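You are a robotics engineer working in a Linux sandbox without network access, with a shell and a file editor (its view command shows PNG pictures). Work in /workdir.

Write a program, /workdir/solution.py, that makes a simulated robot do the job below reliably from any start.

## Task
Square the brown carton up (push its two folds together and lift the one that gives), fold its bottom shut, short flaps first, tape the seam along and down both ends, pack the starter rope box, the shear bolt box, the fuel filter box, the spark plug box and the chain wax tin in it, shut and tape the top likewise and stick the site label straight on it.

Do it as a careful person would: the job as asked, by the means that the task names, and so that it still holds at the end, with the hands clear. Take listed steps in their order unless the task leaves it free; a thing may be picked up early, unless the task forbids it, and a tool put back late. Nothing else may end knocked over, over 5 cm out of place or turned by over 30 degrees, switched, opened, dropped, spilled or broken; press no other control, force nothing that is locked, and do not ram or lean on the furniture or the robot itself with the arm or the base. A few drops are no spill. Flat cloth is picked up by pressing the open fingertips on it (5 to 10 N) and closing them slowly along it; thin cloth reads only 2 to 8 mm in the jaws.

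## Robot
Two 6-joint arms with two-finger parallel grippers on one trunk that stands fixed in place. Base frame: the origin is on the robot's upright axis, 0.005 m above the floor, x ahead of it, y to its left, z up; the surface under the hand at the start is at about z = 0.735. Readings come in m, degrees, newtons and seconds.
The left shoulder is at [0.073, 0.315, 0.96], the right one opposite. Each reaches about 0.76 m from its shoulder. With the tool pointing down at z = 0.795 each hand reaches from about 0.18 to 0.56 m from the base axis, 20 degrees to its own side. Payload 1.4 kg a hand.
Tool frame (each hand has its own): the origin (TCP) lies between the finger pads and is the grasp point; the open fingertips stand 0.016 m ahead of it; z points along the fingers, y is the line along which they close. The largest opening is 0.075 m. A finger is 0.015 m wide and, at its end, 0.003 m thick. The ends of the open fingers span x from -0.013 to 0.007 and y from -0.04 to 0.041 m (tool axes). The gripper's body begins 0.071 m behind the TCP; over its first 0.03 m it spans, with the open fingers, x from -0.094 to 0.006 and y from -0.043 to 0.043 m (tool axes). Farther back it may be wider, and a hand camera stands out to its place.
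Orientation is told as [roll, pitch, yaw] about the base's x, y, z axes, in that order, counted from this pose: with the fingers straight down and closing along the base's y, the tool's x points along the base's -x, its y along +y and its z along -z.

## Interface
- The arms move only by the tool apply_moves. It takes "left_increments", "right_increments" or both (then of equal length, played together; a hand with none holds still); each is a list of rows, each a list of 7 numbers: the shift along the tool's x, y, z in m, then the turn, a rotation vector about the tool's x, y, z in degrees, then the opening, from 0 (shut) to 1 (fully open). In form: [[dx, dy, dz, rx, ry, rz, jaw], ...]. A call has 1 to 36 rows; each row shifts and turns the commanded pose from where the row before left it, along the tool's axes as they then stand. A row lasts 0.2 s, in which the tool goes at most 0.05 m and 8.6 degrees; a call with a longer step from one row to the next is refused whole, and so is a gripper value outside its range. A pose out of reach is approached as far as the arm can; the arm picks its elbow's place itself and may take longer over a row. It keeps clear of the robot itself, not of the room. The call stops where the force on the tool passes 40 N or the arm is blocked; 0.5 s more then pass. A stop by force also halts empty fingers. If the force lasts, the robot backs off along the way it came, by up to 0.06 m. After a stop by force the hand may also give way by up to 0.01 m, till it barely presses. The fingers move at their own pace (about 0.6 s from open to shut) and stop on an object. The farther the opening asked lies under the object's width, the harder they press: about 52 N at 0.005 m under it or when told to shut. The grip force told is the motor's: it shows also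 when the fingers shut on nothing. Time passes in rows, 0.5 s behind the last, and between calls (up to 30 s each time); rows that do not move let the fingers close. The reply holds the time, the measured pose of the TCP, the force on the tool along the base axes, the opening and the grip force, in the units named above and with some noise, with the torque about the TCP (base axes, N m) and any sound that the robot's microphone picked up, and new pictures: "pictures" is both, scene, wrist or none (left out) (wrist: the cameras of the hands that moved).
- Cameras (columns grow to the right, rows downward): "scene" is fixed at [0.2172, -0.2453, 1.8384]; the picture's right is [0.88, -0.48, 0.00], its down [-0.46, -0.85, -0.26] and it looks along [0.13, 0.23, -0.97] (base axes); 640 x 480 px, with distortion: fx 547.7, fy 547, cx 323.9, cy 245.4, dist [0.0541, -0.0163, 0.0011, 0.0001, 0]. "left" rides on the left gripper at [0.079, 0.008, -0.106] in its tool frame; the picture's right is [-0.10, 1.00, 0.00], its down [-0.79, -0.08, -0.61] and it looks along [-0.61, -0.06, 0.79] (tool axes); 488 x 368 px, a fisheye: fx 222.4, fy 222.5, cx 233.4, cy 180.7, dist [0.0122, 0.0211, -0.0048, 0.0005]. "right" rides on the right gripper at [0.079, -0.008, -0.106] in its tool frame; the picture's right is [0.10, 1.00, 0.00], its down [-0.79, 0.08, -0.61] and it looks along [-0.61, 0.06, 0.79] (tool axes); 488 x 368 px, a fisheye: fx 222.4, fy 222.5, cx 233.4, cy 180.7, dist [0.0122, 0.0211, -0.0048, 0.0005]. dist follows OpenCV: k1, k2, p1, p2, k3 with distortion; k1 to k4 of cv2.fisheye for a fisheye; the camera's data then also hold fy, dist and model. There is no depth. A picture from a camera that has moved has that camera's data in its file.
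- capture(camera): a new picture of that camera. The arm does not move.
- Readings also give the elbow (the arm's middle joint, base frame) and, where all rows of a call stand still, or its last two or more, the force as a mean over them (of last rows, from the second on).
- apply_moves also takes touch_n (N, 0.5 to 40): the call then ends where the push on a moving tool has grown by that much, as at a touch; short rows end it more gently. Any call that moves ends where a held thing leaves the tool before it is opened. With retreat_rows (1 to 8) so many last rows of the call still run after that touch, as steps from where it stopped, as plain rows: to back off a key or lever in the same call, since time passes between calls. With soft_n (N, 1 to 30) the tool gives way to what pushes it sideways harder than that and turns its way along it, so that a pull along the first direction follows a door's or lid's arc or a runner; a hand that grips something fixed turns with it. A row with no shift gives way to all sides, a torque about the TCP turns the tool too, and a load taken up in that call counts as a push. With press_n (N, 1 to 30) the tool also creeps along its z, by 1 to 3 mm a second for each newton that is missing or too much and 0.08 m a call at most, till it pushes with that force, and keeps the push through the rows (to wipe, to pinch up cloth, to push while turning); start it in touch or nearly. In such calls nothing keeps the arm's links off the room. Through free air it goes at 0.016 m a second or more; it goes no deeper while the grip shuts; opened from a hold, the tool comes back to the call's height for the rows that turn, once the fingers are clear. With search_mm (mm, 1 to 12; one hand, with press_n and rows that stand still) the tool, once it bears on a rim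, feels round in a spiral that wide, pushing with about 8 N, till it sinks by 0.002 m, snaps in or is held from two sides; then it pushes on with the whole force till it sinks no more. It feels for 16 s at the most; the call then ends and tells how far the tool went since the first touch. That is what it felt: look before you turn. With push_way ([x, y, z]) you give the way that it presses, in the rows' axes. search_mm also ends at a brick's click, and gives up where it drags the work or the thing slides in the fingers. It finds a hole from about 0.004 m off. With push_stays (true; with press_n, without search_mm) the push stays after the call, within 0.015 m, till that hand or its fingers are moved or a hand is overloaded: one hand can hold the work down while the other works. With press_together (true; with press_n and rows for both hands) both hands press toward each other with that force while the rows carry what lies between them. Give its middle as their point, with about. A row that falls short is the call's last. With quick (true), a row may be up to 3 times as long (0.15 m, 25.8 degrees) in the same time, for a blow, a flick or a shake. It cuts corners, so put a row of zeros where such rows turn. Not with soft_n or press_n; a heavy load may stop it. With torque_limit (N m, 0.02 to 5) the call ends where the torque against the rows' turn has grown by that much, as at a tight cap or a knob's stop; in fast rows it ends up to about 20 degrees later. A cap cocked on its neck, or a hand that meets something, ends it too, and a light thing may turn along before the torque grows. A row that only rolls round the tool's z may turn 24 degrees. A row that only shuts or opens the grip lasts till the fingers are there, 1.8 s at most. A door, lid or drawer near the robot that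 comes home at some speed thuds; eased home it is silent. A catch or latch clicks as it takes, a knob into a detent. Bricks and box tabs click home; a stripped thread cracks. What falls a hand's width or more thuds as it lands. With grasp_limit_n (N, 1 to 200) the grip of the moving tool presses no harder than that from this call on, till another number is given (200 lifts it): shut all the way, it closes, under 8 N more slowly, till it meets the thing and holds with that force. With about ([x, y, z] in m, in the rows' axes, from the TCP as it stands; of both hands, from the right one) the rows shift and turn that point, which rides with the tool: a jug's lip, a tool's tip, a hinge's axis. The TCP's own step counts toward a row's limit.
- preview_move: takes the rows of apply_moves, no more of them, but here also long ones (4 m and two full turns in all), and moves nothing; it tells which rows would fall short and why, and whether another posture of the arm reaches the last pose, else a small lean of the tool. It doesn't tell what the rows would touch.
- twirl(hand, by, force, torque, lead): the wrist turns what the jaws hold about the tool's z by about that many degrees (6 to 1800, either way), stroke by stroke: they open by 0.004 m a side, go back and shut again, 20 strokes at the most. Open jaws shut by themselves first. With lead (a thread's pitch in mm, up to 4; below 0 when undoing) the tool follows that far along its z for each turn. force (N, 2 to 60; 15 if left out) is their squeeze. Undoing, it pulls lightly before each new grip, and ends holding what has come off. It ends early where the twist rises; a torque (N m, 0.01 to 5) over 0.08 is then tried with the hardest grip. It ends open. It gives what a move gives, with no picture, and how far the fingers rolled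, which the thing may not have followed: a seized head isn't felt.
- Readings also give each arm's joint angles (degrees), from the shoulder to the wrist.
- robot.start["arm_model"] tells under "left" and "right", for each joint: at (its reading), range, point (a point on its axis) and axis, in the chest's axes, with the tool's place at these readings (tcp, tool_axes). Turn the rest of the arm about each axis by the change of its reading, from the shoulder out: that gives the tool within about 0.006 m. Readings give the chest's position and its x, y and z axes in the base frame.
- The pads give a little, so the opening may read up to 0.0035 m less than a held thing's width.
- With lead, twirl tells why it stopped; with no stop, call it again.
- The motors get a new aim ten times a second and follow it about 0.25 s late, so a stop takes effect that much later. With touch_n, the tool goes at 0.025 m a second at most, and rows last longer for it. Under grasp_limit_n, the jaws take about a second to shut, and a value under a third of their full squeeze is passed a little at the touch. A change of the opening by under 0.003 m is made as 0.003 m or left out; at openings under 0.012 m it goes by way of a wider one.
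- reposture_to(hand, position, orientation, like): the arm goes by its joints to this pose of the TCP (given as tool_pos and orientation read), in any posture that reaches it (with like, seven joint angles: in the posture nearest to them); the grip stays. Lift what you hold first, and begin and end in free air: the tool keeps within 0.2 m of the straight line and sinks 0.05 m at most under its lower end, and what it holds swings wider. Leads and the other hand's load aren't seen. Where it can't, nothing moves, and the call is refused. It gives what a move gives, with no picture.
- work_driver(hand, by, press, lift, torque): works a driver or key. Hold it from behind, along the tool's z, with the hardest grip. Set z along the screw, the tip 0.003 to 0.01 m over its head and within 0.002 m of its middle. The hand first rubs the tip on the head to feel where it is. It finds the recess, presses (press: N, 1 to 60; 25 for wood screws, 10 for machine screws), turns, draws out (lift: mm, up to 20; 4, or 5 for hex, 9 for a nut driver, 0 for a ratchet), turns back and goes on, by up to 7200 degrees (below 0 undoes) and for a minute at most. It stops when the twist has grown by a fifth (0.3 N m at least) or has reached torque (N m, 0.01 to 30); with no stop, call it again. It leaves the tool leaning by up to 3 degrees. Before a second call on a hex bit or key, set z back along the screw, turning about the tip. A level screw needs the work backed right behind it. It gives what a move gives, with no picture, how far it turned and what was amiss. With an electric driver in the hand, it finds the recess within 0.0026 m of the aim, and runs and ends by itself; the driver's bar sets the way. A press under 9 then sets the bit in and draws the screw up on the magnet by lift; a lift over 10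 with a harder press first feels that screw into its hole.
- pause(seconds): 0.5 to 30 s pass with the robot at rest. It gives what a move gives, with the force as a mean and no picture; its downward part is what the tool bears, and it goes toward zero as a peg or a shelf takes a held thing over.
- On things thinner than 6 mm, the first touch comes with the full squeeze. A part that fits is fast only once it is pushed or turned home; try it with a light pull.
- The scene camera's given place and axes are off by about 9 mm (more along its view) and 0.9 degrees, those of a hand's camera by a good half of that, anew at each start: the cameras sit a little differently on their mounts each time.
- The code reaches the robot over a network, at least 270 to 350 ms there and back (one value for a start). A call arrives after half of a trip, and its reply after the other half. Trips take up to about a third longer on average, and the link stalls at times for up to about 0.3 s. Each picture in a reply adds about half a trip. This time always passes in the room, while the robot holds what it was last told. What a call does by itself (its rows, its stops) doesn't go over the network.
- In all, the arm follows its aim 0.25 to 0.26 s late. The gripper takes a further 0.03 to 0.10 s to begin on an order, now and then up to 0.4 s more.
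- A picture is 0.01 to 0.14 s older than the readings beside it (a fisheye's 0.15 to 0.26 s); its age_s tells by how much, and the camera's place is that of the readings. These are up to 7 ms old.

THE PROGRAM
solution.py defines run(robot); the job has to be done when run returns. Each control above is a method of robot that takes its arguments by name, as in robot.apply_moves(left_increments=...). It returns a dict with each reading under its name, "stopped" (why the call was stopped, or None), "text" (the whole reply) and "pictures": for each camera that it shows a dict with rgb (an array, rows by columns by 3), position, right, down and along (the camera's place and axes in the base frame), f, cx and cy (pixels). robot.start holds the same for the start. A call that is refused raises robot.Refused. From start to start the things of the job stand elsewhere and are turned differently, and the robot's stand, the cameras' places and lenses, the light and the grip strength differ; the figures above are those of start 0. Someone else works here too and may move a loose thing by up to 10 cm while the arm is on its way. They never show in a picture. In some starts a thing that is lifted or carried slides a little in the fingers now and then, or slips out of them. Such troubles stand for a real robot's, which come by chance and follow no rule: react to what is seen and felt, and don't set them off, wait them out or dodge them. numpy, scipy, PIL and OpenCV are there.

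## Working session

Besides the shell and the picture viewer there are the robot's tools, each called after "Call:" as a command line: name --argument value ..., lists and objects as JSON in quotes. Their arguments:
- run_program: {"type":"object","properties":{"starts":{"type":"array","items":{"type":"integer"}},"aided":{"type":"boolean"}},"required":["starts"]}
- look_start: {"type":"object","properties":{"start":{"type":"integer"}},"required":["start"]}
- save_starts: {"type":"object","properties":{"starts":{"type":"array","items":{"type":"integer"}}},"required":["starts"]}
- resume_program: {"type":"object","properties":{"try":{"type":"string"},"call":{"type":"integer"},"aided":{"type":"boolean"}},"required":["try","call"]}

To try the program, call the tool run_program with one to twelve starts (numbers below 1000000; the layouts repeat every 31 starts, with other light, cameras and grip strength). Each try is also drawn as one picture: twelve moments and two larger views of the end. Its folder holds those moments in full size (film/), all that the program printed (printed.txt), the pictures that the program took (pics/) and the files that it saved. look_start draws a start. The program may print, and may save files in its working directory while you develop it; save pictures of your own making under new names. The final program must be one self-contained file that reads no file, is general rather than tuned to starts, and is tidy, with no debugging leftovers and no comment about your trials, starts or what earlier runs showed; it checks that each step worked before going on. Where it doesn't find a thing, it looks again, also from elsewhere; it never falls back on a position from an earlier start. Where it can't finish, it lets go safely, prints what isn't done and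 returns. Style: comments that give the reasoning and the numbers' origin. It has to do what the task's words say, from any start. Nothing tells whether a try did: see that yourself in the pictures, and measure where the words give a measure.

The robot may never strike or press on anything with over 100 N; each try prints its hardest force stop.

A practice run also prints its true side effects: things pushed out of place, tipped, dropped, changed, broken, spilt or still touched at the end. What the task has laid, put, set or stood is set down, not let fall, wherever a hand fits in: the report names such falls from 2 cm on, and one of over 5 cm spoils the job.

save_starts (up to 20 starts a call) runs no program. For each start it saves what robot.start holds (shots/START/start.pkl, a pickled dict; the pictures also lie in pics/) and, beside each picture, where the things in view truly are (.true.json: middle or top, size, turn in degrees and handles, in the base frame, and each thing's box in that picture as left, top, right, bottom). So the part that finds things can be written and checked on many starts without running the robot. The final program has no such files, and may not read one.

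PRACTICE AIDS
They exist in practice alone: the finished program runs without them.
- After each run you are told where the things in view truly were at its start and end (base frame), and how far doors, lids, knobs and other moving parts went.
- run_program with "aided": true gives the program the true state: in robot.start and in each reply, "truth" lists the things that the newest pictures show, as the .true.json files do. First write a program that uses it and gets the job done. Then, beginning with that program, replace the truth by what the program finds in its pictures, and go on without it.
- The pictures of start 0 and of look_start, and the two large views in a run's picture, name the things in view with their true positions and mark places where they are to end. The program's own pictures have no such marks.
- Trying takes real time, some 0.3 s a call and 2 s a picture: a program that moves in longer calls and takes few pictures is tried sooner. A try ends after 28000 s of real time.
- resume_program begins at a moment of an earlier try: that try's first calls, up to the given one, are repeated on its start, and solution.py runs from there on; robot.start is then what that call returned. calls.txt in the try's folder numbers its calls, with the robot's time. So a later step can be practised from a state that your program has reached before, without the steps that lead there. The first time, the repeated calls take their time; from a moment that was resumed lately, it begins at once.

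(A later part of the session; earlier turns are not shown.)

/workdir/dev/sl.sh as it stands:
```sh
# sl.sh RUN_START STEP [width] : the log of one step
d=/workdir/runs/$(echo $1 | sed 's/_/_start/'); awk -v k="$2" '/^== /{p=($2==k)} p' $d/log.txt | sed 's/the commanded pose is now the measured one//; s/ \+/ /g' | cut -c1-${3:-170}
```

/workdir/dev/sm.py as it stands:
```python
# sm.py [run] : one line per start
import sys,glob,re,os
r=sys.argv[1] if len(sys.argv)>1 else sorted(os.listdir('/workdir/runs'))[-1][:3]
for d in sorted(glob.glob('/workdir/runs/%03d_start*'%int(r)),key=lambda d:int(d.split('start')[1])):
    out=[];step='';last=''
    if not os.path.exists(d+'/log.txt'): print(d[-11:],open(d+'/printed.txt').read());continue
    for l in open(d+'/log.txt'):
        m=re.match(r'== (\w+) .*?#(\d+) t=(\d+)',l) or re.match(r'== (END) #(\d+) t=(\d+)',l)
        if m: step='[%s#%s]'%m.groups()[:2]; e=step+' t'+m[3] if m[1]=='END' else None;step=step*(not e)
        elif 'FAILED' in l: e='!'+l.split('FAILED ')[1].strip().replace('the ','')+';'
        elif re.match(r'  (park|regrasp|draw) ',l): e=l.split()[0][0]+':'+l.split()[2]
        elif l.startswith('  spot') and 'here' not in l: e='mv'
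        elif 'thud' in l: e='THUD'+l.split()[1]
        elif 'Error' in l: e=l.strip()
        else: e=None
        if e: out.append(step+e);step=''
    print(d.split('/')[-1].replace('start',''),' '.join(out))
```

Call:
run_program --starts '[198,199,200,201,202,203,204,205,206,207,208,209]' --aided true

```text
start 198: the program ran to its end; ended at 1216 s after 346 calls; force stops 0; side effects: none; picture: runs/157_start198/film.png
truly, at the start (base frame, m): brown carton middle [0.482, 0.042, 0.746], turned -79.0 degrees; starter rope box middle [0.415, 0.433, 0.756], turned -138.0 degrees; brown carton inside top [0.438, 0.033, 0.823], turned -79.0 degrees; shear bolt box middle [0.319, 0.295, 0.759], turned -115.0 degrees; fuel filter box middle [0.458, 0.204, 0.763], turned 147.0 degrees; spark plug box middle [0.337, 0.201, 0.757], turned 58.0 degrees; chain wax tin middle [0.509, -0.464, 0.762], turned -122.0 degrees; site label middle [0.542, 0.274, 0.819], turned -79.0 degrees; brown carton back bottom flap middle [0.425, -0.122, 0.755], turned to 0.0 degrees (shut 90.0, open 0.0); brown carton front bottom flap middle [0.395, 0.025, 0.746], turned to 0.0 degrees (shut 90.0, open 0.0); brown carton left bottom flap middle [0.392, 0.06, 0.752], turned to 0.0 degrees (shut 90.0, open 0.0); brown carton right bottom flap middle [0.436, -0.156, 0.748], turned to -0.0 degrees (shut 90.0, open 0.0); brown carton left wall middle [0.475, 0.077, 0.752], turned to 2.0 degrees (shut 90.0, open 0.0); label feeder middle [0.568, 0.279, 0.782], turned -79.0 degrees; brown carton back wall middle [0.512, -0.105, 0.755], turned to 178.0 degrees (shut 90.0, open 0.0); brown carton right wall middle [0.519, -0.139, 0.748], turned to 2.0 degrees (shut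 90.0, open 0.0)
truly, at the end (base frame, m): brown carton middle [0.466, -0.077, 0.797], turned -158.0 degrees; site label middle [0.464, 0.038, 0.849], turned -68.0 degrees
truly, parts that move: brown carton back bottom flap turns from 90 (shut) to 0 (open) degrees: 0 at the start, -5.6 to 90.5 on the way, 90 at the end; brown carton front bottom flap turns from 90 (shut) to 0 (open) degrees: 0 at the start, -1.5 to 90.6 on the way, 90 at the end; brown carton left bottom flap turns from 90 (shut) to 0 (open) degrees: 0 at the start, 0 to 160.1 on the way, 89.7 at the end; brown carton right bottom flap turns from 90 (shut) to 0 (open) degrees: -0 at the start, -0.1 to 162.6 on the way, 93.3 at the end; brown carton left wall turns from 90 (shut) to 0 (open) degrees: 2 at the start, 2 to 135 on the way, 91.7 at the end; brown carton back wall turns from 90 (shut) to 0 (open) degrees: 178 at the start, 45 to 178 on the way, 88.3 at the end; brown carton right wall turns from 90 (shut) to 0 (open) degrees: 2 at the start, 2 to 135 on the way, 91.7 at the end; brown carton left top flap turns from 90 (shut) to 0 (open) degrees: 0 at the start, -1.3 to 156.8 on the way, 93.5 at the end

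start 199: the program ran to its end; ended at 1341 s after 407 calls; force stops 0; side effects: none; picture: runs/157_start199/film.png
truly, at the start (base frame, m): brown carton middle [0.48, -0.114, 0.735], turned -84.0 degrees; starter rope box middle [0.614, 0.073, 0.745], turned 46.0 degrees; brown carton inside top [0.436, -0.118, 0.812], turned -84.0 degrees; shear bolt box middle [0.616, 0.177, 0.748], turned -107.0 degrees; fuel filter box middle [0.731, 0.265, 0.752], turned 164.0 degrees; spark plug box middle [0.484, 0.085, 0.746], turned -55.0 degrees; chain wax tin middle [0.34, -0.551, 0.751], turned -76.0 degrees; site label middle [0.742, 0.076, 0.808], turned -78.0 degrees; brown carton front bottom flap middle [0.392, -0.123, 0.735], turned to 0.0 degrees (shut 90.0, open 0.0); brown carton left bottom flap middle [0.392, -0.088, 0.741], turned to 0.0 degrees (shut 90.0, open 0.0); brown carton back bottom flap middle [0.407, -0.272, 0.744], turned to 0.0 degrees (shut 90.0, open 0.0); brown carton left wall middle [0.477, -0.079, 0.741], turned to 2.0 degrees (shut 90.0, open 0.0); brown carton back wall middle [0.495, -0.263, 0.744], turned to 178.0 degrees (shut 90.0, open 0.0); brown carton left top flap middle [0.561, -0.07, 0.741], turned to 0.0 degrees (shut 90.0, open 0.0); brown carton front top flap middle [0.568, -0.105, 0.735], turned to 0.0 degrees (shut 90.0, open 0.0); brown carton back top flap middle [0.584, -0.254, 0.744], turned to 0.0 degrees (shut 90.0, open 0.0)
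truly, at the end (base frame, m): brown carton middle [0.511, -0.226, 0.785], turned -173.0 degrees; site label middle [0.507, -0.122, 0.838], turned -84.0 degrees; red tape gun middle [0.581, -0.521, 0.762], turned -19.0 degrees
truly, parts that move: brown carton front bottom flap turns from 90 (shut) to 0 (open) degrees: 0 at the start, -1.5 to 90.5 on the way, 90 at the end; brown carton left bottom flap turns from 90 (shut) to 0 (open) degrees: 0 at the start, 0 to 159.9 on the way, 89.9 at the end; brown carton back bottom flap turns from 90 (shut) to 0 (open) degrees: 0 at the start, -6.3 to 90.5 on the way, 90 at the end; brown carton left wall turns from 90 (shut) to 0 (open) degrees: 2 at the start, 2 to 135 on the way, 92.2 at the end; brown carton back wall turns from 90 (shut) to 0 (open) degrees: 178 at the start, 45 to 178 on the way, 87.8 at the end; brown carton left top flap turns from 90 (shut) to 0 (open) degrees: 0 at the start, -0.2 to 160.4 on the way, 95.8 at the end; brown carton front top flap turns from 90 (shut) to 0 (open) degrees: 0 at the start, 0 to 90.4 on the way, 90.3 at the end; brown carton back top flap turns from 90 (shut) to 0 (open) degrees: 0 at the start, -0.8 to 90.5 on the way, 90.4 at the end
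Once more, since the starter rope box is not where the hands expect it.

start 200: the program ran to its end; ended at 1354 s after 400 calls; force stops 0; side effects: none; picture: runs/157_start200/film.png
truly, at the start (base frame, m): brown carton middle [0.451, 0.227, 0.733], turned -67.0 degrees; starter rope box middle [0.409, 0.528, 0.743], turned -15.0 degrees; brown carton inside top [0.41, 0.209, 0.809], turned -67.0 degrees; shear bolt box middle [0.283, 0.592, 0.746], turned -103.0 degrees; fuel filter box middle [0.647, 0.272, 0.75], turned -122.0 degrees; spark plug box middle [0.365, 0.397, 0.744], turned 110.0 degrees; chain wax tin middle [0.546, -0.352, 0.748], turned 127.0 degrees; site label middle [0.54, 0.498, 0.806], turned -67.0 degrees; brown carton back bottom flap middle [0.429, 0.054, 0.742], turned to 0.0 degrees (shut 90.0, open 0.0); brown carton front bottom flap middle [0.369, 0.192, 0.733], turned to 0.0 degrees (shut 90.0, open 0.0); brown carton left bottom flap middle [0.359, 0.225, 0.739], turned to 0.0 degrees (shut 90.0, open 0.0); brown carton left wall middle [0.437, 0.259, 0.739], turned to 2.0 degrees (shut 90.0, open 0.0); brown carton back wall middle [0.51, 0.089, 0.742], turned to 178.0 degrees (shut 90.0, open 0.0); brown carton left top flap middle [0.515, 0.293, 0.739], turned to 0.0 degrees (shut 90.0, open 0.0); label feeder middle [0.564, 0.509, 0.768], turned -67.0 degrees; brown carton front top flap middle [0.532, 0.262, 0.733], turned to 0.0 degrees (shut 90.0, open 0.0)
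truly, at the end (base frame, m): brown carton middle [0.469, 0.142, 0.783], turned 1.0 degrees; site label middle [0.469, 0.097, 0.835], turned -89.0 degrees; label feeder middle [0.563, 0.508, 0.768], turned -67.0 degrees
truly, parts that move: brown carton back bottom flap turns from 90 (shut) to 0 (open) degrees: 0 at the start, -5.4 to 90.6 on the way, 90 at the end; brown carton front bottom flap turns from 90 (shut) to 0 (open) degrees: 0 at the start, -1.5 to 90.6 on the way, 90 at the end; brown carton left bottom flap turns from 90 (shut) to 0 (open) degrees: 0 at the start, 0 to 162.8 on the way, 89.7 at the end; brown carton left wall turns from 90 (shut) to 0 (open) degrees: 2 at the start, 2 to 135 on the way, 91.4 at the end; brown carton back wall turns from 90 (shut) to 0 (open) degrees: 178 at the start, 45 to 178 on the way, 88.6 at the end; brown carton left top flap turns from 90 (shut) to 0 (open) degrees: 0 at the start, -7.1 to 165.5 on the way, 98.8 at the end; brown carton front top flap turns from 90 (shut) to 0 (open) degrees: 0 at the start, -1.4 to 90.7 on the way, 90.5 at the end; brown carton back top flap turns from 90 (shut) to 0 (open) degrees: 0 at the start, -0.6 to 90.7 on the way, 90.6 at the end

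start 201: the program ran to its end; ended at 1203 s after 359 calls; force stops 0; side effects: none; picture: runs/157_start201/film.png
truly, at the start (base frame, m): brown carton middle [0.444, 0.006, 0.734], turned -90.0 degrees; starter rope box middle [0.311, 0.406, 0.744], turned -1.0 degrees; brown carton inside top [0.399, 0.006, 0.811], turned -90.0 degrees; shear bolt box middle [0.491, 0.366, 0.747], turned -61.0 degrees; fuel filter box middle [0.382, 0.215, 0.751], turned -123.0 degrees; spark plug box middle [0.28, 0.161, 0.745], turned -91.0 degrees; chain wax tin middle [0.332, -0.509, 0.75], turned 132.0 degrees; site label middle [0.55, 0.22, 0.807], turned -90.0 degrees; brown carton back bottom flap middle [0.355, -0.144, 0.743], turned to 0.0 degrees (shut 90.0, open 0.0); brown carton front bottom flap middle [0.355, 0.006, 0.734], turned to 0.0 degrees (shut 90.0, open 0.0); brown carton left bottom flap middle [0.359, 0.041, 0.74], turned to 0.0 degrees (shut 90.0, open 0.0); brown carton back wall middle [0.443, -0.144, 0.743], turned to 178.0 degrees (shut 90.0, open 0.0); brown carton left wall middle [0.444, 0.041, 0.74], turned to 2.0 degrees (shut 90.0, open 0.0); brown carton back top flap middle [0.532, -0.145, 0.743], turned to 0.0 degrees (shut 90.0, open 0.0); brown carton front top flap middle [0.533, 0.005, 0.734], turned to 0.0 degrees (shut 90.0, open 0.0); brown carton left top flap middle [0.529, 0.04, 0.74], turned to 0.0 degrees (shut 90.0, open 0.0)
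truly, at the end (base frame, m): brown carton middle [0.417, 0.023, 0.785], turned 15.0 degrees; site label middle [0.47, -0.043, 0.837], turned -76.0 degrees; red tape gun middle [0.465, -0.363, 0.761], turned 6.0 degrees
truly, parts that move: brown carton back bottom flap turns from 90 (shut) to 0 (open) degrees: 0 at the start, -6 to 90.7 on the way, 90 at the end; brown carton front bottom flap turns from 90 (shut) to 0 (open) degrees: 0 at the start, -1.5 to 90.8 on the way, 90 at the end; brown carton left bottom flap turns from 90 (shut) to 0 (open) degrees: 0 at the start, 0 to 161 on the way, 89.7 at the end; brown carton back wall turns from 90 (shut) to 0 (open) degrees: 178 at the start, 45 to 178 on the way, 89.4 at the end; brown carton left wall turns from 90 (shut) to 0 (open) degrees: 2 at the start, 2 to 135 on the way, 90.6 at the end; brown carton back top flap turns from 90 (shut) to 0 (open) degrees: 0 at the start, -0.7 to 90.8 on the way, 90.7 at the end; brown carton front top flap turns from 90 (shut) to 0 (open) degrees: 0 at the start, 0 to 90.8 on the way, 90.7 at the end; brown carton left top flap turns from 90 (shut) to 0 (open) degrees: 0 at the start, -1.1 to 164.2 on the way, 97.8 at the end
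Once more, since a move ended early (stopped in row 7 (right hand): the held thing left the tool; the commanded pose is now the measured one).

start 202: the program ran to its end; ended at 1314 s after 393 calls; force stops 0; side effects: none; picture: runs/157_start202/film.png
truly, at the start (base frame, m): starter rope box middle [0.668, 0.324, 0.757], turned 161.0 degrees; brown carton inside top [0.453, 0.011, 0.824], turned -94.0 degrees; shear bolt box middle [0.466, 0.366, 0.76], turned 62.0 degrees; fuel filter box middle [0.513, 0.233, 0.764], turned 7.0 degrees; spark plug box middle [0.43, 0.241, 0.758], turned -104.0 degrees; chain wax tin middle [0.47, -0.524, 0.763], turned 138.0 degrees; site label middle [0.653, 0.2, 0.821], turned -113.0 degrees; brown carton back bottom flap middle [0.399, -0.135, 0.756], turned to 0.0 degrees (shut 90.0, open 0.0); brown carton right bottom flap middle [0.4, -0.171, 0.75], turned to -0.0 degrees (shut 90.0, open 0.0); brown carton front bottom flap middle [0.408, 0.014, 0.747], turned to 0.0 degrees (shut 90.0, open 0.0); brown carton back wall middle [0.487, -0.141, 0.756], turned to 178.0 degrees (shut 90.0, open 0.0); brown carton left bottom flap middle [0.415, 0.049, 0.754], turned to 0.0 degrees (shut 90.0, open 0.0); brown carton right wall middle [0.485, -0.176, 0.75], turned to 2.0 degrees (shut 90.0, open 0.0); brown carton left wall middle [0.499, 0.043, 0.754], turned to 2.0 degrees (shut 90.0, open 0.0); brown carton back top flap middle [0.576, -0.147, 0.756], turned to 0.0 degrees (shut 90.0, open 0.0); brown carton front top flap middle [0.586, 0.003, 0.747], turned to 0.0 degrees (shut 90.0, open 0.0)
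truly, at the end (base frame, m): brown carton middle [0.465, 0.009, 0.798], turned 10.0 degrees; site label middle [0.475, -0.04, 0.85], turned -81.0 degrees; red tape gun middle [0.504, -0.358, 0.774], turned 1.0 degrees
truly, parts that move: brown carton back bottom flap turns from 90 (shut) to 0 (open) degrees: 0 at the start, -5.5 to 90.6 on the way, 90 at the end; brown carton right bottom flap turns from 90 (shut) to 0 (open) degrees: -0 at the start, -0 to 159.5 on the way, 89.7 at the end; brown carton front bottom flap turns from 90 (shut) to 0 (open) degrees: 0 at the start, -1.5 to 90.6 on the way, 90 at the end; brown carton back wall turns from 90 (shut) to 0 (open) degrees: 178 at the start, 45 to 178 on the way, 89.1 at the end; brown carton left bottom flap turns from 90 (shut) to 0 (open) degrees: 0 at the start, 0 to 160.2 on the way, 89.7 at the end; brown carton right wall turns from 90 (shut) to 0 (open) degrees: 2 at the start, 2 to 135 on the way, 90.9 at the end; brown carton left wall turns from 90 (shut) to 0 (open) degrees: 2 at the start, 2 to 135 on the way, 90.9 at the end; brown carton back top flap turns from 90 (shut) to 0 (open) degrees: 0 at the start, -0.6 to 90.7 on the way, 90.5 at the end
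Once more, since the shear bolt box is not where the hands expect it.
Once more, since the tape has not run from end to end in one piece.

start 203: the program ran to its end; ended at 1245 s after 362 calls; force stops 0; side effects: none; picture: runs/157_start203/film.png
truly, at the start (base frame, m): brown carton middle [0.386, 0.044, 0.732], turned -58.0 degrees; starter rope box middle [0.351, 0.402, 0.742], turned 107.0 degrees; brown carton inside top [0.348, 0.02, 0.809], turned -58.0 degrees; shear bolt box middle [0.248, 0.402, 0.745], turned 173.0 degrees; fuel filter box middle [0.374, 0.268, 0.749], turned -139.0 degrees; spark plug box middle [0.559, 0.404, 0.743], turned 85.0 degrees; chain wax tin middle [0.591, -0.493, 0.748], turned -145.0 degrees; site label middle [0.516, 0.252, 0.805], turned -85.0 degrees; brown carton back bottom flap middle [0.391, -0.13, 0.741], turned to 0.0 degrees (shut 90.0, open 0.0); brown carton front bottom flap middle [0.311, -0.003, 0.732], turned to 0.0 degrees (shut 90.0, open 0.0); brown carton left bottom flap middle [0.295, 0.028, 0.738], turned to 0.0 degrees (shut 90.0, open 0.0); brown carton right bottom flap middle [0.413, -0.157, 0.735], turned to -0.0 degrees (shut 90.0, open 0.0); brown carton back wall middle [0.466, -0.082, 0.741], turned to 178.0 degrees (shut 90.0, open 0.0); brown carton left wall middle [0.367, 0.074, 0.738], turned to 2.0 degrees (shut 90.0, open 0.0); brown carton right wall middle [0.485, -0.112, 0.735], turned to 2.0 degrees (shut 90.0, open 0.0); label feeder middle [0.541, 0.254, 0.768], turned -85.0 degrees
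truly, at the end (base frame, m): brown carton middle [0.413, 0.047, 0.783], turned 13.0 degrees; site label middle [0.455, 0.01, 0.835], turned -77.0 degrees
truly, parts that move: brown carton back bottom flap turns from 90 (shut) to 0 (open) degrees: 0 at the start, -4.6 to 90.5 on the way, 90 at the end; brown carton front bottom flap turns from 90 (shut) to 0 (open) degrees: 0 at the start, -1.5 to 90.5 on the way, 90 at the end; brown carton left bottom flap turns from 90 (shut) to 0 (open) degrees: 0 at the start, 0 to 162.2 on the way, 89.7 at the end; brown carton right bottom flap turns from 90 (shut) to 0 (open) degrees: -0 at the start, -0.1 to 157 on the way, 89.7 at the end; brown carton back wall turns from 90 (shut) to 0 (open) degrees: 178 at the start, 45 to 178 on the way, 87.6 at the end; brown carton left wall turns from 90 (shut) to 0 (open) degrees: 2 at the start, 2 to 135 on the way, 92.4 at the end; brown carton right wall turns from 90 (shut) to 0 (open) degrees: 2 at the start, 2 to 135 on the way, 92.4 at the end; brown carton left top flap turns from 90 (shut) to 0 (open) degrees: 0 at the start, 0 to 153.8 on the way, 91.4 at the end
Once more, since the tape has not caught on the carton.

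start 204: the program ran to its end; ended at 1249 s after 360 calls; force stops 0; side effects: none; picture: runs/157_start204/film.png
truly, at the start (base frame, m): brown carton middle [0.49, -0.012, 0.749], turned -85.0 degrees; starter rope box middle [0.561, 0.432, 0.759], turned -79.0 degrees; brown carton inside top [0.445, -0.016, 0.826], turned -85.0 degrees; shear bolt box middle [0.567, 0.287, 0.762], turned -4.0 degrees; fuel filter box middle [0.536, 0.176, 0.766], turned -33.0 degrees; spark plug box middle [0.43, 0.26, 0.76], turned -112.0 degrees; chain wax tin middle [0.37, -0.476, 0.765], turned -65.0 degrees; site label middle [0.687, 0.193, 0.823], turned -103.0 degrees; brown carton back bottom flap middle [0.414, -0.169, 0.758], turned to 0.0 degrees (shut 90.0, open 0.0); brown carton front bottom flap middle [0.401, -0.02, 0.749], turned to 0.0 degrees (shut 90.0, open 0.0); brown carton left bottom flap middle [0.402, 0.016, 0.756], turned to 0.0 degrees (shut 90.0, open 0.0); brown carton back wall middle [0.502, -0.161, 0.758], turned to 178.0 degrees (shut 90.0, open 0.0); brown carton left wall middle [0.487, 0.023, 0.756], turned to 2.0 degrees (shut 90.0, open 0.0); brown carton back top flap middle [0.591, -0.154, 0.758], turned to 0.0 degrees (shut 90.0, open 0.0); brown carton front top flap middle [0.578, -0.005, 0.749], turned to 0.0 degrees (shut 90.0, open 0.0); brown carton left top flap middle [0.572, 0.03, 0.756], turned to 0.0 degrees (shut 90.0, open 0.0)
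truly, at the end (base frame, m): brown carton middle [0.458, -0.021, 0.8], turned 9.0 degrees; site label middle [0.484, -0.064, 0.852], turned -82.0 degrees; red tape gun middle [0.571, -0.35, 0.776], turned -7.0 degrees
truly, parts that move: brown carton back bottom flap turns from 90 (shut) to 0 (open) degrees: 0 at the start, -7.3 to 90.5 on the way, 90 at the end; brown carton front bottom flap turns from 90 (shut) to 0 (open) degrees: 0 at the start, -1.5 to 90.5 on the way, 90 at the end; brown carton left bottom flap turns from 90 (shut) to 0 (open) degrees: 0 at the start, 0 to 158.3 on the way, 89.7 at the end; brown carton back wall turns from 90 (shut) to 0 (open) degrees: 178 at the start, 45 to 178 on the way, 88.4 at the end; brown carton left wall turns from 90 (shut) to 0 (open) degrees: 2 at the start, 2 to 135 on the way, 91.6 at the end; brown carton back top flap turns from 90 (shut) to 0 (open) degrees: 0 at the start, -0.9 to 90.5 on the way, 90.4 at the end; brown carton front top flap turns from 90 (shut) to 0 (open) degrees: 0 at the start, -1 to 90.6 on the way, 90.5 at the end; brown carton left top flap turns from 90 (shut) to 0 (open) degrees: 0 at the start, 0 to 154.5 on the way, 92.1 at the end

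start 205: the program ran to its end; ended at 1247 s after 364 calls; force stops 0; side effects: none; picture: runs/157_start205/film.png
truly, at the start (base frame, m): brown carton middle [0.451, -0.023, 0.739], turned -77.0 degrees; starter rope box middle [0.335, 0.308, 0.749], turned -179.0 degrees; brown carton inside top [0.407, -0.034, 0.816], turned -77.0 degrees; shear bolt box middle [0.319, 0.231, 0.752], turned -178.0 degrees; fuel filter box middle [0.379, 0.147, 0.756], turned 32.0 degrees; spark plug box middle [0.408, 0.471, 0.75], turned -130.0 degrees; chain wax tin middle [0.397, -0.584, 0.755], turned -109.0 degrees; site label middle [0.523, 0.267, 0.813], turned -91.0 degrees; red tape gun middle [0.454, -0.376, 0.766], turned -6.0 degrees; brown carton left bottom flap middle [0.36, -0.009, 0.746], turned to 0.0 degrees (shut 90.0, open 0.0); brown carton left wall middle [0.443, 0.011, 0.746], turned to 2.0 degrees (shut 90.0, open 0.0); brown carton front bottom flap middle [0.364, -0.044, 0.739], turned to 0.0 degrees (shut 90.0, open 0.0); brown carton back bottom flap middle [0.399, -0.19, 0.748], turned to 0.0 degrees (shut 90.0, open 0.0); brown carton left top flap middle [0.525, 0.03, 0.746], turned to 0.0 degrees (shut 90.0, open 0.0); label feeder middle [0.549, 0.266, 0.775], turned -91.0 degrees; brown carton front top flap middle [0.537, -0.003, 0.739], turned to 0.0 degrees (shut 90.0, open 0.0)
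truly, at the end (base frame, m): brown carton middle [0.424, 0.028, 0.79], turned 15.0 degrees; site label middle [0.469, -0.006, 0.842], turned -75.0 degrees; red tape gun middle [0.449, -0.377, 0.766], turned -6.0 degrees
truly, parts that move: brown carton left bottom flap turns from 90 (shut) to 0 (open) degrees: 0 at the start, 0 to 161.6 on the way, 89.7 at the end; brown carton left wall turns from 90 (shut) to 0 (open) degrees: 2 at the start, 2 to 135 on the way, 91.3 at the end; brown carton front bottom flap turns from 90 (shut) to 0 (open) degrees: 0 at the start, -1.5 to 90.5 on the way, 90 at the end; brown carton back bottom flap turns from 90 (shut) to 0 (open) degrees: 0 at the start, -7.4 to 90.6 on the way, 90 at the end; brown carton left top flap turns from 90 (shut) to 0 (open) degrees: 0 at the start, -1.1 to 158.6 on the way, 94.5 at the end; brown carton front top flap turns from 90 (shut) to 0 (open) degrees: 0 at the start, 0 to 90.6 on the way, 90.5 at the end; brown carton back wall turns from 90 (shut) to 0 (open) degrees: 178 at the start, 45 to 178 on the way, 88.7 at the end; brown carton back top flap turns from 90 (shut) to 0 (open) degrees: 0 at the start, -1.1 to 90.5 on the way, 90.4 at the end
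Once more, since a move ended early (stopped in row 5 (left hand): the held thing left the tool; the commanded pose is now the measured one).
Once more, since a move ended early (stopped in row 9 (right hand): the held thing left the tool; the commanded pose is now the measured one).

start 206: the program ran to its end; ended at 1159 s after 342 calls; force stops 0; side effects: none; picture: runs/157_start206/film.png
truly, at the start (base frame, m): brown carton middle [0.407, -0.016, 0.738], turned -91.0 degrees; starter rope box middle [0.445, 0.27, 0.748], turned 92.0 degrees; brown carton inside top [0.363, -0.015, 0.815], turned -91.0 degrees; shear bolt box middle [0.314, 0.344, 0.751], turned -160.0 degrees; fuel filter box middle [0.381, 0.162, 0.755], turned -12.0 degrees; spark plug box middle [0.392, 0.389, 0.749], turned 100.0 degrees; chain wax tin middle [0.289, -0.526, 0.754], turned -5.0 degrees; site label middle [0.517, 0.196, 0.811], turned -91.0 degrees; brown carton back bottom flap middle [0.315, -0.164, 0.747], turned to 0.0 degrees (shut 90.0, open 0.0); brown carton front bottom flap middle [0.319, -0.014, 0.738], turned to 0.0 degrees (shut 90.0, open 0.0); brown carton left bottom flap middle [0.323, 0.021, 0.744], turned to 0.0 degrees (shut 90.0, open 0.0); label feeder middle [0.543, 0.196, 0.774], turned -91.0 degrees; brown carton right bottom flap middle [0.318, -0.199, 0.74], turned to -0.0 degrees (shut 90.0, open 0.0); brown carton left wall middle [0.408, 0.019, 0.744], turned to 2.0 degrees (shut 90.0, open 0.0); brown carton back wall middle [0.404, -0.166, 0.747], turned to 178.0 degrees (shut 90.0, open 0.0); brown carton right wall middle [0.403, -0.202, 0.74], turned to 2.0 degrees (shut 90.0, open 0.0)
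truly, at the end (base frame, m): brown carton middle [0.406, 0.049, 0.789], turned 21.0 degrees; site label middle [0.458, 0.021, 0.841], turned -68.0 degrees; red tape gun middle [0.422, -0.385, 0.765], turned 5.0 degrees
truly, parts that move: brown carton back bottom flap turns from 90 (shut) to 0 (open) degrees: 0 at the start, -7.4 to 90.8 on the way, 90 at the end; brown carton front bottom flap turns from 90 (shut) to 0 (open) degrees: 0 at the start, -1.5 to 90.9 on the way, 90 at the end; brown carton left bottom flap turns from 90 (shut) to 0 (open) degrees: 0 at the start, 0 to 162.2 on the way, 89.7 at the end; brown carton right bottom flap turns from 90 (shut) to 0 (open) degrees: -0 at the start, -0 to 159 on the way, 91.5 at the end; brown carton left wall turns from 90 (shut) to 0 (open) degrees: 2 at the start, 2 to 135 on the way, 89.7 at the end; brown carton back wall turns from 90 (shut) to 0 (open) degrees: 178 at the start, 45 to 178 on the way, 90.3 at the end; brown carton right wall turns from 90 (shut) to 0 (open) degrees: 2 at the start, 2 to 135 on the way, 89.7 at the end; brown carton right top flap turns from 90 (shut) to 0 (open) degrees: -0 at the start, -5.8 to 158.7 on the way, 94.7 at the end
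Once more, since the shear bolt box is not where the hands expect it.

start 207: the program ran to its end; ended at 1191 s after 350 calls; force stops 0; side effects: none; picture: runs/157_start207/film.png
truly, at the start (base frame, m): brown carton middle [0.414, 0.099, 0.742], turned -87.0 degrees; starter rope box middle [0.269, 0.406, 0.752], turned 83.0 degrees; brown carton inside top [0.369, 0.097, 0.819], turned -87.0 degrees; shear bolt box middle [0.507, 0.437, 0.755], turned -169.0 degrees; fuel filter box middle [0.357, 0.497, 0.759], turned -39.0 degrees; spark plug box middle [0.328, 0.258, 0.753], turned 148.0 degrees; chain wax tin middle [0.352, -0.437, 0.758], turned 63.0 degrees; site label middle [0.508, 0.319, 0.816], turned -87.0 degrees; brown carton back bottom flap middle [0.333, -0.055, 0.751], turned to 0.0 degrees (shut 90.0, open 0.0); brown carton right bottom flap middle [0.339, -0.09, 0.745], turned to -0.0 degrees (shut 90.0, open 0.0); brown carton front bottom flap middle [0.325, 0.094, 0.742], turned to 0.0 degrees (shut 90.0, open 0.0); brown carton back wall middle [0.422, -0.051, 0.751], turned to 178.0 degrees (shut 90.0, open 0.0); brown carton left bottom flap middle [0.327, 0.13, 0.749], turned to 0.0 degrees (shut 90.0, open 0.0); brown carton right wall middle [0.423, -0.086, 0.745], turned to 2.0 degrees (shut 90.0, open 0.0); brown carton left wall middle [0.412, 0.134, 0.749], turned to 2.0 degrees (shut 90.0, open 0.0); brown carton back top flap middle [0.51, -0.046, 0.751], turned to 0.0 degrees (shut 90.0, open 0.0)
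truly, at the end (base frame, m): brown carton middle [0.422, 0.028, 0.793], turned 15.0 degrees; site label middle [0.45, -0.01, 0.845], turned -74.0 degrees; label feeder middle [0.534, 0.32, 0.778], turned -87.0 degrees
truly, parts that move: brown carton back bottom flap turns from 90 (shut) to 0 (open) degrees: 0 at the start, -6.8 to 90.6 on the way, 90 at the end; brown carton right bottom flap turns from 90 (shut) to 0 (open) degrees: -0 at the start, -0 to 161.1 on the way, 89.7 at the end; brown carton front bottom flap turns from 90 (shut) to 0 (open) degrees: 0 at the start, -1.5 to 90.5 on the way, 90 at the end; brown carton back wall turns from 90 (shut) to 0 (open) degrees: 178 at the start, 45 to 178 on the way, 88.2 at the end; brown carton left bottom flap turns from 90 (shut) to 0 (open) degrees: 0 at the start, 0 to 160.7 on the way, 89.7 at the end; brown carton right wall turns from 90 (shut) to 0 (open) degrees: 2 at the start, 2 to 135 on the way, 91.8 at the end; brown carton left wall turns from 90 (shut) to 0 (open) degrees: 2 at the start, 2 to 135 on the way, 91.8 at the end; brown carton back top flap turns from 90 (shut) to 0 (open) degrees: 0 at the start, -1.2 to 90.4 on the way, 90.3 at the end
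Once more, since the starter rope box is not where the hands expect it.
Once more, since a move ended early (stopped in row 6 (right hand): the held thing left the tool; the commanded pose is now the measured one).

start 208: the program ran to its end; ended at 1204 s after 342 calls; force stops 0; side effects: none; picture: runs/157_start208/film.png
truly, at the start (base frame, m): brown carton middle [0.404, 0.123, 0.74], turned -80.0 degrees; starter rope box middle [0.397, 0.52, 0.75], turned 33.0 degrees; brown carton inside top [0.36, 0.115, 0.816], turned -80.0 degrees; shear bolt box middle [0.255, 0.499, 0.753], turned 77.0 degrees; fuel filter box middle [0.373, 0.346, 0.757], turned -56.0 degrees; spark plug box middle [0.239, 0.3, 0.751], turned 38.0 degrees; chain wax tin middle [0.385, -0.442, 0.755], turned 67.0 degrees; site label middle [0.47, 0.353, 0.813], turned -80.0 degrees; brown carton back bottom flap middle [0.343, -0.04, 0.749], turned to 0.0 degrees (shut 90.0, open 0.0); label feeder middle [0.495, 0.358, 0.775], turned -80.0 degrees; brown carton right bottom flap middle [0.353, -0.074, 0.742], turned to -0.0 degrees (shut 90.0, open 0.0); brown carton front bottom flap middle [0.317, 0.107, 0.74], turned to 0.0 degrees (shut 90.0, open 0.0); brown carton left bottom flap middle [0.314, 0.143, 0.746], turned to 0.0 degrees (shut 90.0, open 0.0); brown carton back wall middle [0.43, -0.025, 0.749], turned to 178.0 degrees (shut 90.0, open 0.0); brown carton right wall middle [0.437, -0.059, 0.742], turned to 2.0 degrees (shut 90.0, open 0.0); brown carton left wall middle [0.398, 0.157, 0.746], turned to 2.0 degrees (shut 90.0, open 0.0)
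truly, at the end (base frame, m): brown carton middle [0.437, 0.055, 0.79], turned 14.0 degrees; site label middle [0.446, 0.008, 0.842], turned -76.0 degrees; label feeder middle [0.495, 0.357, 0.775], turned -80.0 degrees
truly, parts that move: brown carton back bottom flap turns from 90 (shut) to 0 (open) degrees: 0 at the start, -7.5 to 90.9 on the way, 90 at the end; brown carton right bottom flap turns from 90 (shut) to 0 (open) degrees: -0 at the start, -0 to 161.9 on the way, 89.7 at the end; brown carton front bottom flap turns from 90 (shut) to 0 (open) degrees: 0 at the start, -1.5 to 90.9 on the way, 90 at the end; brown carton left bottom flap turns from 90 (shut) to 0 (open) degrees: 0 at the start, 0 to 160.5 on the way, 89.7 at the end; brown carton back wall turns from 90 (shut) to 0 (open) degrees: 178 at the start, 45 to 178 on the way, 90.2 at the end; brown carton right wall turns from 90 (shut) to 0 (open) degrees: 2 at the start, 2 to 135 on the way, 89.8 at the end; brown carton left wall turns from 90 (shut) to 0 (open) degrees: 2 at the start, 2 to 135 on the way, 89.8 at the end; brown carton left top flap turns from 90 (shut) to 0 (open) degrees: 0 at the start, -0.9 to 162.1 on the way, 97.2 at the end

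start 209: the program ran to its end; ended at 1159 s after 338 calls; force stops 0; side effects: none; picture: runs/157_start209/film.png
truly, at the start (base frame, m): starter rope box middle [0.429, 0.503, 0.758], turned -89.0 degrees; brown carton inside top [0.44, 0.127, 0.824], turned -73.0 degrees; shear bolt box middle [0.327, 0.407, 0.761], turned -21.0 degrees; fuel filter box middle [0.315, 0.534, 0.765], turned 159.0 degrees; spark plug box middle [0.45, 0.334, 0.759], turned 94.0 degrees; chain wax tin middle [0.453, -0.39, 0.763], turned 28.0 degrees; site label middle [0.569, 0.394, 0.821], turned -75.0 degrees; brown carton back bottom flap middle [0.441, -0.029, 0.757], turned to 0.0 degrees (shut 90.0, open 0.0); brown carton front bottom flap middle [0.398, 0.114, 0.748], turned to 0.0 degrees (shut 90.0, open 0.0); brown carton left bottom flap middle [0.392, 0.149, 0.754], turned to 0.0 degrees (shut 90.0, open 0.0); brown carton right bottom flap middle [0.455, -0.062, 0.75], turned to -0.0 degrees (shut 90.0, open 0.0); brown carton back wall middle [0.526, -0.004, 0.757], turned to 178.0 degrees (shut 90.0, open 0.0); brown carton left wall middle [0.473, 0.173, 0.754], turned to 2.0 degrees (shut 90.0, open 0.0); brown carton right wall middle [0.536, -0.038, 0.75], turned to 2.0 degrees (shut 90.0, open 0.0); brown carton back top flap middle [0.611, 0.021, 0.757], turned to 0.0 degrees (shut 90.0, open 0.0); brown carton front top flap middle [0.568, 0.165, 0.748], turned to 0.0 degrees (shut 90.0, open 0.0)
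truly, at the end (base frame, m): brown carton middle [0.462, -0.099, 0.798], turned -160.0 degrees; site label middle [0.463, 0.019, 0.851], turned -67.0 degrees; label feeder middle [0.594, 0.4, 0.783], turned -75.0 degrees
truly, parts that move: brown carton back bottom flap turns from 90 (shut) to 0 (open) degrees: 0 at the start, -9 to 90.5 on the way, 90 at the end; brown carton front bottom flap turns from 90 (shut) to 0 (open) degrees: 0 at the start, -1.5 to 90.5 on the way, 90 at the end; brown carton left bottom flap turns from 90 (shut) to 0 (open) degrees: 0 at the start, 0 to 160.8 on the way, 92.2 at the end; brown carton right bottom flap turns from 90 (shut) to 0 (open) degrees: -0 at the start, -0 to 162.5 on the way, 89.7 at the end; brown carton back wall turns from 90 (shut) to 0 (open) degrees: 178 at the start, 45 to 178 on the way, 87.8 at the end; brown carton left wall turns from 90 (shut) to 0 (open) degrees: 2 at the start, 2 to 135 on the way, 92.2 at the end; brown carton right wall turns from 90 (shut) to 0 (open) degrees: 2 at the start, 2 to 135 on the way, 92.2 at the end; brown carton back top flap turns from 90 (shut) to 0 (open) degrees: 0 at the start, -0.6 to 90.5 on the way, 90.5 at the end
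```

```bash
cd /workdir; python3 dev/sm.py | cut -c1-600
```

```text
157_198 [1#18]p:filter p:plug [4#85]mv [8#157]mv [14#254]mv [END#346] t1216
157_199 [3#39]mv p:rope p:plug [4#88]mv [8#161]mv !#171 starter rope box is not where hands expect it; mv p:rope p:bolt [10#227]mv r:filter [12#274]mv [14#316]mv [END#407] t1341
157_200 [1#18]p:plug p:gun !#50 a move ended early (stopped in row 2 (right hand): held thing left tool; commanded pose is now measured one); [4#84]mv p:gun mv [8#174]mv [10#208]mv r:filter [12#252]mv [14#294]mv [16#347]mv [END#400] t1354
157_201 [1#18]p:filter p:plug [4#84]mv [8#156]mv [12#219]!#229 a move ended early (stopped in row 7 (right hand): held thing left tool; commanded pose is now measured one); [14#267]mv [END#359] t1203
157_202 [1#18]p:filter p:gun [4#81]mv [8#153]mv [9#174]!#176 shear bolt box is not where hands expect it; [10#191]mv p:plug [12#237]mv [14#279]mv [15#301]!#327 tape has not run from end to end in one piece; [END#393] t1314
157_203 [1#18]p:gun [4#78]mv [8#150]mv [12#213]mv [14#255]mv [15#277]!#292 tape has not caught on carton; [END#362] t1244
157_204 [1#18]p:gun [4#70]mv [8#142]mv [10#179]mv p:filter [12#227]mv [14#269]mv [END#360] t1249
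157_205 [1#18]p:filter p:gun [4#80]mv [8#153]mv !#169 a move ended early (stopped in row 5 (left hand): held thing left tool; commanded pose is now measured one); [12#224]!#234 a move ended early (stopped in row 9 (right hand): held thing left tool; commanded pose is now measured one); [14#271]mv [END#364] t1246
157_206 [1#18]p:filter [4#74]mv [8#146]mv [9#168]!#170 shear bolt box is not where hands expect it; [14#247]mv [END#342] t1159
157_207 [1#18]p:plug [4#75]mv [8#147]mv !#157 starter rope box is not where hands expect it; [14#245]mv [15#267]!#275 a move ended early (stopped in row 6 (right hand): held thing left tool; commanded pose is now measured one); [END#350] t1191
157_208 [1#18]p:gun [4#74]mv [8#147]mv [10#181]r:filter [14#251]mv [END#342] t1204
157_209 [1#18]p:plug p:gun [4#80]mv [8#152]mv [14#246]mv [END#338] t1159
```

```bash
cd /workdir; sh dev/sl.sh 157_202 15 150; sh dev/sl.sh 157_203 15 150; sh dev/sl.sh 157_203 5 150 | tail -18;  sh dev/sl.sh 157_200 1 150 | tail -6
```

```text
== 15 tape the top #301 t=1006 cpu=100
 fit #303 tape gun [ 0.499 -0.357] [2] m0.69 636 d[-2 -1 0] 
 take tape gun |r e[-1 2 -4] 0d F[1 0 2] g22
 fit #309 carton [ 0.478 -0.069] [-169 89 60 93 59 110] m0.52 1046 d[ 6 -2 2] btf=52 ftf=52 lbf=89 ltf=95 lw=90 rtf=92 brown=[0.466, 0.009] 10
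 gauge #310 tape gun [0.296 2.754 1.148] 0.8742 306.4 False
 shut (15, 48, 11) |l e[-4 -4 -2] 1d F[ 1 -1 21] g34 bbf=90 btf=90 ftf=90 lbf=89 ltf=95 lw=90 brown=[0.465, 0.009] 10
 start 1 False |r e[ 7 4 -1] 1d F[ 8 0 -3] g22 w=90 brown=[0.465, 0.009] 10
 far_wall 1 False |r e[-2 0 -8] 1d F[ 9 0 -2] g21 w=90 brown=[0.465, 0.009] 10
 onto_top 1 False |r e[ 1 3 -6] 0d F[4 0 2] g21 w=90 brown=[0.465, 0.009] 10
 first_part 1 False |r e[ 6 3 15] 3d F[-4 0 -5] g21 w=90 brown=[0.465, 0.009] 10
 along 5 False |r e[7 2 4] 2d F[1 0 7] g21 f=94 brown=[0.465, 0.009] 10
 to_edge 0 False |r e[7 2 7] 2d F[ 1 0 -3] g21 f=94 brown=[0.465, 0.009] 10
 round_edge 1 True |r e[-10 1 -10] 3d F[-3 -1 -3] g21 f=94 brown=[0.465, 0.009] 10
 near_wall 1 False |r e[-2 4 -3] 1d F[-6 -1 -4] g21 f=94 brown=[0.465, 0.009] 10
 cut 0 True |r e[-2 9 6] 2d F[-9 0 -2] g21 f=94 brown=[0.465, 0.009] 10
 away 0 False |r e[-2 2 -3] 0d F[ 0 1 -6] g21 f=94 brown=[0.465, 0.009] 10
 fit #327 carton [ 0.472 -0.065] [-170 90 90 90 90 90] m0.75 732 d[-6 4 -2] btf=90 fbf=90 ftf=90 lbf=89 ltf=95 lw=90 rtf=94 brown=[0.465, 0.009] 10
 seam [45 55 68 73 76 79 81 81 88 85 4]
 FAILED #327 the tape has not run from end to end in one piece
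 fit #331 carton [ 0.477 -0.067] [-169 90 90 90 90 90] m0.45 977 d[ 5 -3 1] btf=90 fbf=90 ftf=90 lbf=89 ltf=95 lw=90 rtf=94 brown=[0.465, 0.009] 10
 gauge #332 tape gun [-0.553 0.225 0.616] 0.8527 297.6 False
 shut (15, 48, 11) |l e[-18 11 -9] 5d F[-4 3 26] g34 bbf=90 btf=90 fbf=90 ftf=90 lbf=89 ltf=95 lw=90 brown=[0.465, 0.009] 10
 start 1 False |r e[4 5 0] 1d F[ 5 1 -3] g22 w=90 brown=[0.465, 0.009] 10
 far_wall 1 False |r e[ 1 1 -6] 0d F[-1 1 -5] g21 w=90 brown=[0.465, 0.009] 10
 onto_top 1 False |r e[-2 1 -6] 1d F[1 1 2] g21 w=90 brown=[0.465, 0.009] 10
 first_part 1 False |r e[3 2 8] 2d F[-4 0 -6] g21 w=90 brown=[0.465, 0.009] 10
 along 5 False |r e[6 3 5] 2d F[1 0 7] g21 f=94 brown=[0.465, 0.009] 10
 to_edge 0 False |r e[6 1 4] 1d F[ 1 1 -5] g21 f=94 brown=[0.465, 0.009] 10
 round_edge 1 False |r e[-12 16 10] 4d F[-6 -4 2] g21 f=94 brown=[0.465, 0.009] 10
 round_edge 1 False |r e[ 3 -2 -3] 1d F[ 0 -2 -4] g21 f=94 brown=[0.465, 0.009] 10
 near_wall 1 False |r e[-1 2 -2] 1d F[-5 -1 -1] g21 f=94 brown=[0.465, 0.009] 10
 cut 0 True |r e[-3 8 4] 2d F[-11 0 -3] g21 f=94 brown=[0.465, 0.009] 10
 away 0 False |r e[-1 4 -2] 1d F[ 0 1 -6] g21 f=94 brown=[0.465, 0.009] 10
 fit #350 carton [ 0.471 -0.065] [-170 90 90 90 90 90] m0.80 790 d[-6 2 -1] btf=90 fbf=90 ftf=90 lbf=89 ltf=96 lw=90 rtf=94 brown=[0.465, 0.009] 10
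 seam [46 50 63 76 78 84 78 82 85 88 88]
 fit #352 carton [ 0.471 -0.058] [14 90 90 90 90 90] m0.80 483 d[0 8 4] btf=90 ftf=90 ltf=96 rbf=89 rtf=94 brown=[0.465, 0.009] 10
 tab #352 [77 70]
 fit #354 carton [ 0.466 -0.061] [ 8 91 90 90 90 90] m0.63 568 d[-5 4 -2] bbf=90 btf=90 fbf=90 ftf=90 lbf=89 ltf=96 lw=90 brown=[0.465, 0.009] 10
 tab #354 [68 61]
== 15 tape the top #277 t=964 cpu=114
 fit #279 tape gun [ 0.558 -0.312] [24] m0.78 534 d[0 0 0] 
 take tape gun |r e[-4 3 1] 0d F[1 0 1] g21
 fit #286 carton [ 0.438 -0.041] [-159 87 56 96 57 109] m0.59 924 d[2 1 1] btf=52 ftf=52 lbf=89 ltf=91 lw=92 rtf=95 brown=[0.419, 0.033] 20
 gauge #287 tape gun [ 1.961 3.758 -4.104] 0.6114 218.7 False
 shut (18, 43, 14) |l e[-4 2 -2] 1d F[ 1 -1 21] g32 btf=90 fbf=90 ftf=90 lbf=89 ltf=91 lw=92 brown=[0.419, 0.033] 20
 start 0 False |r e[2 4 4] 1d F[ 8 1 -2] g21 w=92 brown=[0.419, 0.033] 20
 far_wall 0 False |r e[-5 1 -4] 1d F[ 4 0 -2] g21 w=92 brown=[0.419, 0.033] 20
 onto_top 0 False |r e[-6 -1 -4] 2d F[1 1 2] g21 w=92 brown=[0.419, 0.033] 20
 first_part 0 False |r e[-1 1 1] 0d F[-1 -1 -5] g21 w=92 brown=[0.419, 0.033] 20
 FAILED #292 the tape has not caught on the carton
 fit #297 carton NO [ 0.423 -0.029] [-167 88 54 96 59 111] m0.55 931 d[-15 12 -8] btf=53 ftf=53 lbf=89 ltf=91 lw=92 rtf=95 brown=[0.414, 0.047] 13
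 fit #297 carton NO [ 0.423 -0.029] [-167 88 54 96 59 111] m0.55 931 d[-15 12 -8] btf=53 ftf=53 lbf=89 ltf=91 lw=92 rtf=95 brown=[0.414, 0.047] 13
 fit #297 carton [ 0.423 -0.029] [-167 88 54 96 59 111] m0.56 933 d[-15 12 -8] btf=53 ftf=53 lbf=89 ltf=91 lw=92 rtf=95 brown=[0.414, 0.047] 13
 fit #300 carton [ 0.421 -0.029] [-166 88 56 96 55 111] m0.58 940 d[-1 0 1] btf=53 ftf=53 lbf=89 ltf=91 lw=92 rtf=95 brown=[0.414, 0.047] 13
 gauge #301 tape gun [-0.405 -2.931 5.076] 0.8035 235.3 False
 shut (12, 43, 8) |l e[-2 -1 -2] 1d F[ 0 2 20] g32 bbf=90 btf=90 ftf=90 lbf=89 ltf=91 lw=92 brown=[0.414, 0.047] 13
 start 1 False |r e[4 3 0] 1d F[ 4 1 -4] g21 w=92 brown=[0.414, 0.047] 13
 far_wall 1 False |r e[-3 1 -3] 1d F[ 8 2 -2] g21 w=92 brown=[0.414, 0.047] 13
 onto_top 1 False |r e[-7 1 -3] 1d F[-2 0 2] g21 w=92 brown=[0.414, 0.047] 13
 first_part 1 False |r e[ 1 2 12] 1d F[-8 0 -7] g21 w=92 brown=[0.414, 0.047] 13
 along 5 False |r e[ 2 -1 2] 1d F[4 0 5] g21 f=95 brown=[0.414, 0.047] 13
 to_edge 0 False |r e[-1 3 4] 0d F[-2 1 -6] g21 f=95 brown=[0.414, 0.047] 13
 round_edge 0 False |r e[-6 -2 -4] 2d F[-1 -1 -3] g21 f=95 brown=[0.414, 0.047] 13
 near_wall 1 False |r e[-2 5 3] 0d F[-5 -2 -2] g21 f=95 brown=[0.414, 0.047] 13
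 tab_end 1 True |r e[-1 5 5] 1d F[-5 -2 -2] g21 f=95 brown=[0.414, 0.047] 13
 cut 0 True |r e[-5 18 16] 4d F[-8 -2 0] g21 f=95 brown=[0.414, 0.047] 13
 away 0 False |r e[-7 5 2] 1d F[ 1 -1 -7] g21 f=95 brown=[0.414, 0.047] 13
 fit #319 carton [ 0.422 -0.026] [-167 90 90 90 90 90] m0.83 862 d[ 1 2 -1] btf=90 fbf=90 ftf=90 ltf=91 lw=92 rtf=95 brown=[0.414, 0.047] 13
 seam [ 6 53 65 73 77 82 85 85 86 90 87]
 fit #321 carton [ 0.42 -0.02] [15 90 90 90 90 90] m0.79 418 d[-2 6 2] btf=90 ftf=90 rbf=89 rtf=95 brown=[0.414, 0.047] 13
 tab #321 [83]
 fit #323 carton [ 0.419 -0.026] [12 89 90 90 90 90] m0.75 526 d[-3 0 -1] btf=90 fbf=90 ftf=90 lbf=89 ltf=91 lw=92 rtf=95 brown=[0.414, 0.047] 13
 tab #323 [74 66]
 gauge #109 tape gun [0.103 2.997 0.496] 0.8772 239.4 False
 shut (12, 48, 8) |l e[-3 -3 3] 1d F[ 0 0 21] g35 bbf=90 fbf=90 lbf=96 rbf=93 brown=[0.437, -0.042] 178
 start 1 False |r e[2 3 1] 0d F[ 9 -1 -4] g21 93 brown=[0.437, -0.041] 178
 far_wall 1 False |r e[-2 2 -1] 1d F[ 3 1 -3] g21 93 brown=[0.437, -0.042] 178
 onto_top 1 False |r e[-6 1 -2] 2d F[ 4 -2 4] g21 93 brown=[0.437, -0.041] 178
 first_part 1 False |r e[2 1 7] 1d F[-1 0 -5] g21 93 brown=[0.437, -0.041] 178
 along 4 False |r e[ 1 -2 1] 1d F[ 3 -1 6] g21 93 brown=[0.437, -0.042] 178
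 to_edge 1 False |r e[-3 2 2] 0d F[-1 0 -6] g21 93 brown=[0.437, -0.042] 178
 round_edge 1 False |r e[-3 -1 -1] 1d F[-1 0 -2] g21 93 brown=[0.437, -0.042] 178
 near_wall 1 False |r e[-2 4 4] 1d F[-4 0 -2] g21 93 brown=[0.437, -0.042] 178
 cut 0 True |r e[-2 9 6] 2d F[-5 -1 -4] g21 93 brown=[0.437, -0.042] 178
 away 0 False |r e[-3 4 4] 1d F[ 0 0 -6] g21 93 brown=[0.437, -0.042] 178
 fit #126 carton [ 0.43 -0.121] [-180 91 90 90 90 90] m0.79 762 d[-5 -4 -1] bbf=90 fbf=90 lbf=96 lw=92 rbf=93 brown=[0.437, -0.042] 178
 seam [71 75 81 81 79 84 84 87 86 87 87]
 fit #128 carton NO [ 0.441 -0.097] [-2 91 90 90 90 90] m0.74 295 d[12 24 -1] bbf=90 fbf=90 lbf=96 lw=92 rbf=93 brown=[0.437, -0.042] 178
 tab #128 [77 72]
 fit #130 carton [ 0.435 -0.118] [-2 91 90 90 90 90] m0.75 598 d[ 5 3 -1] bbf=90 fbf=90 rbf=93 brown=[0.437, -0.042] 178
 tab #130 [81 73]
 fit #38 tape gun [ 0.605 -0.179] [11] m0.79 576 d[ 2 1 -1] 
 fit #40 carton [0.474 0.158] [-67 1 0 0 2 2] m0.97 956 d[-1 0 0] brown=[0.451, 0.227] -67
gave True 17 |l e[-3 0 -2] 1d F[-2 7 9] g0 |r e[-31 42 10] 10d F[ 5 -10 10] g70
 !! #48 {'stopped': 'stopped in row 2 (right hand): the held thing left the tool; '} |l e[-2 2 -2] 1d F[-1 1 2] g0 |r e[-40 72 31] 14d F[ 2 -2 0] g70
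 FAILED #50 a move ended early (stopped in row 2 (right hand): the held thing left the tool; )
 fit #53 carton [0.484 0.146] [-68 86 0 0 2 3] m0.87 824 d[2 2 0] lw=87 brown=[0.488, 0.149] -66
```

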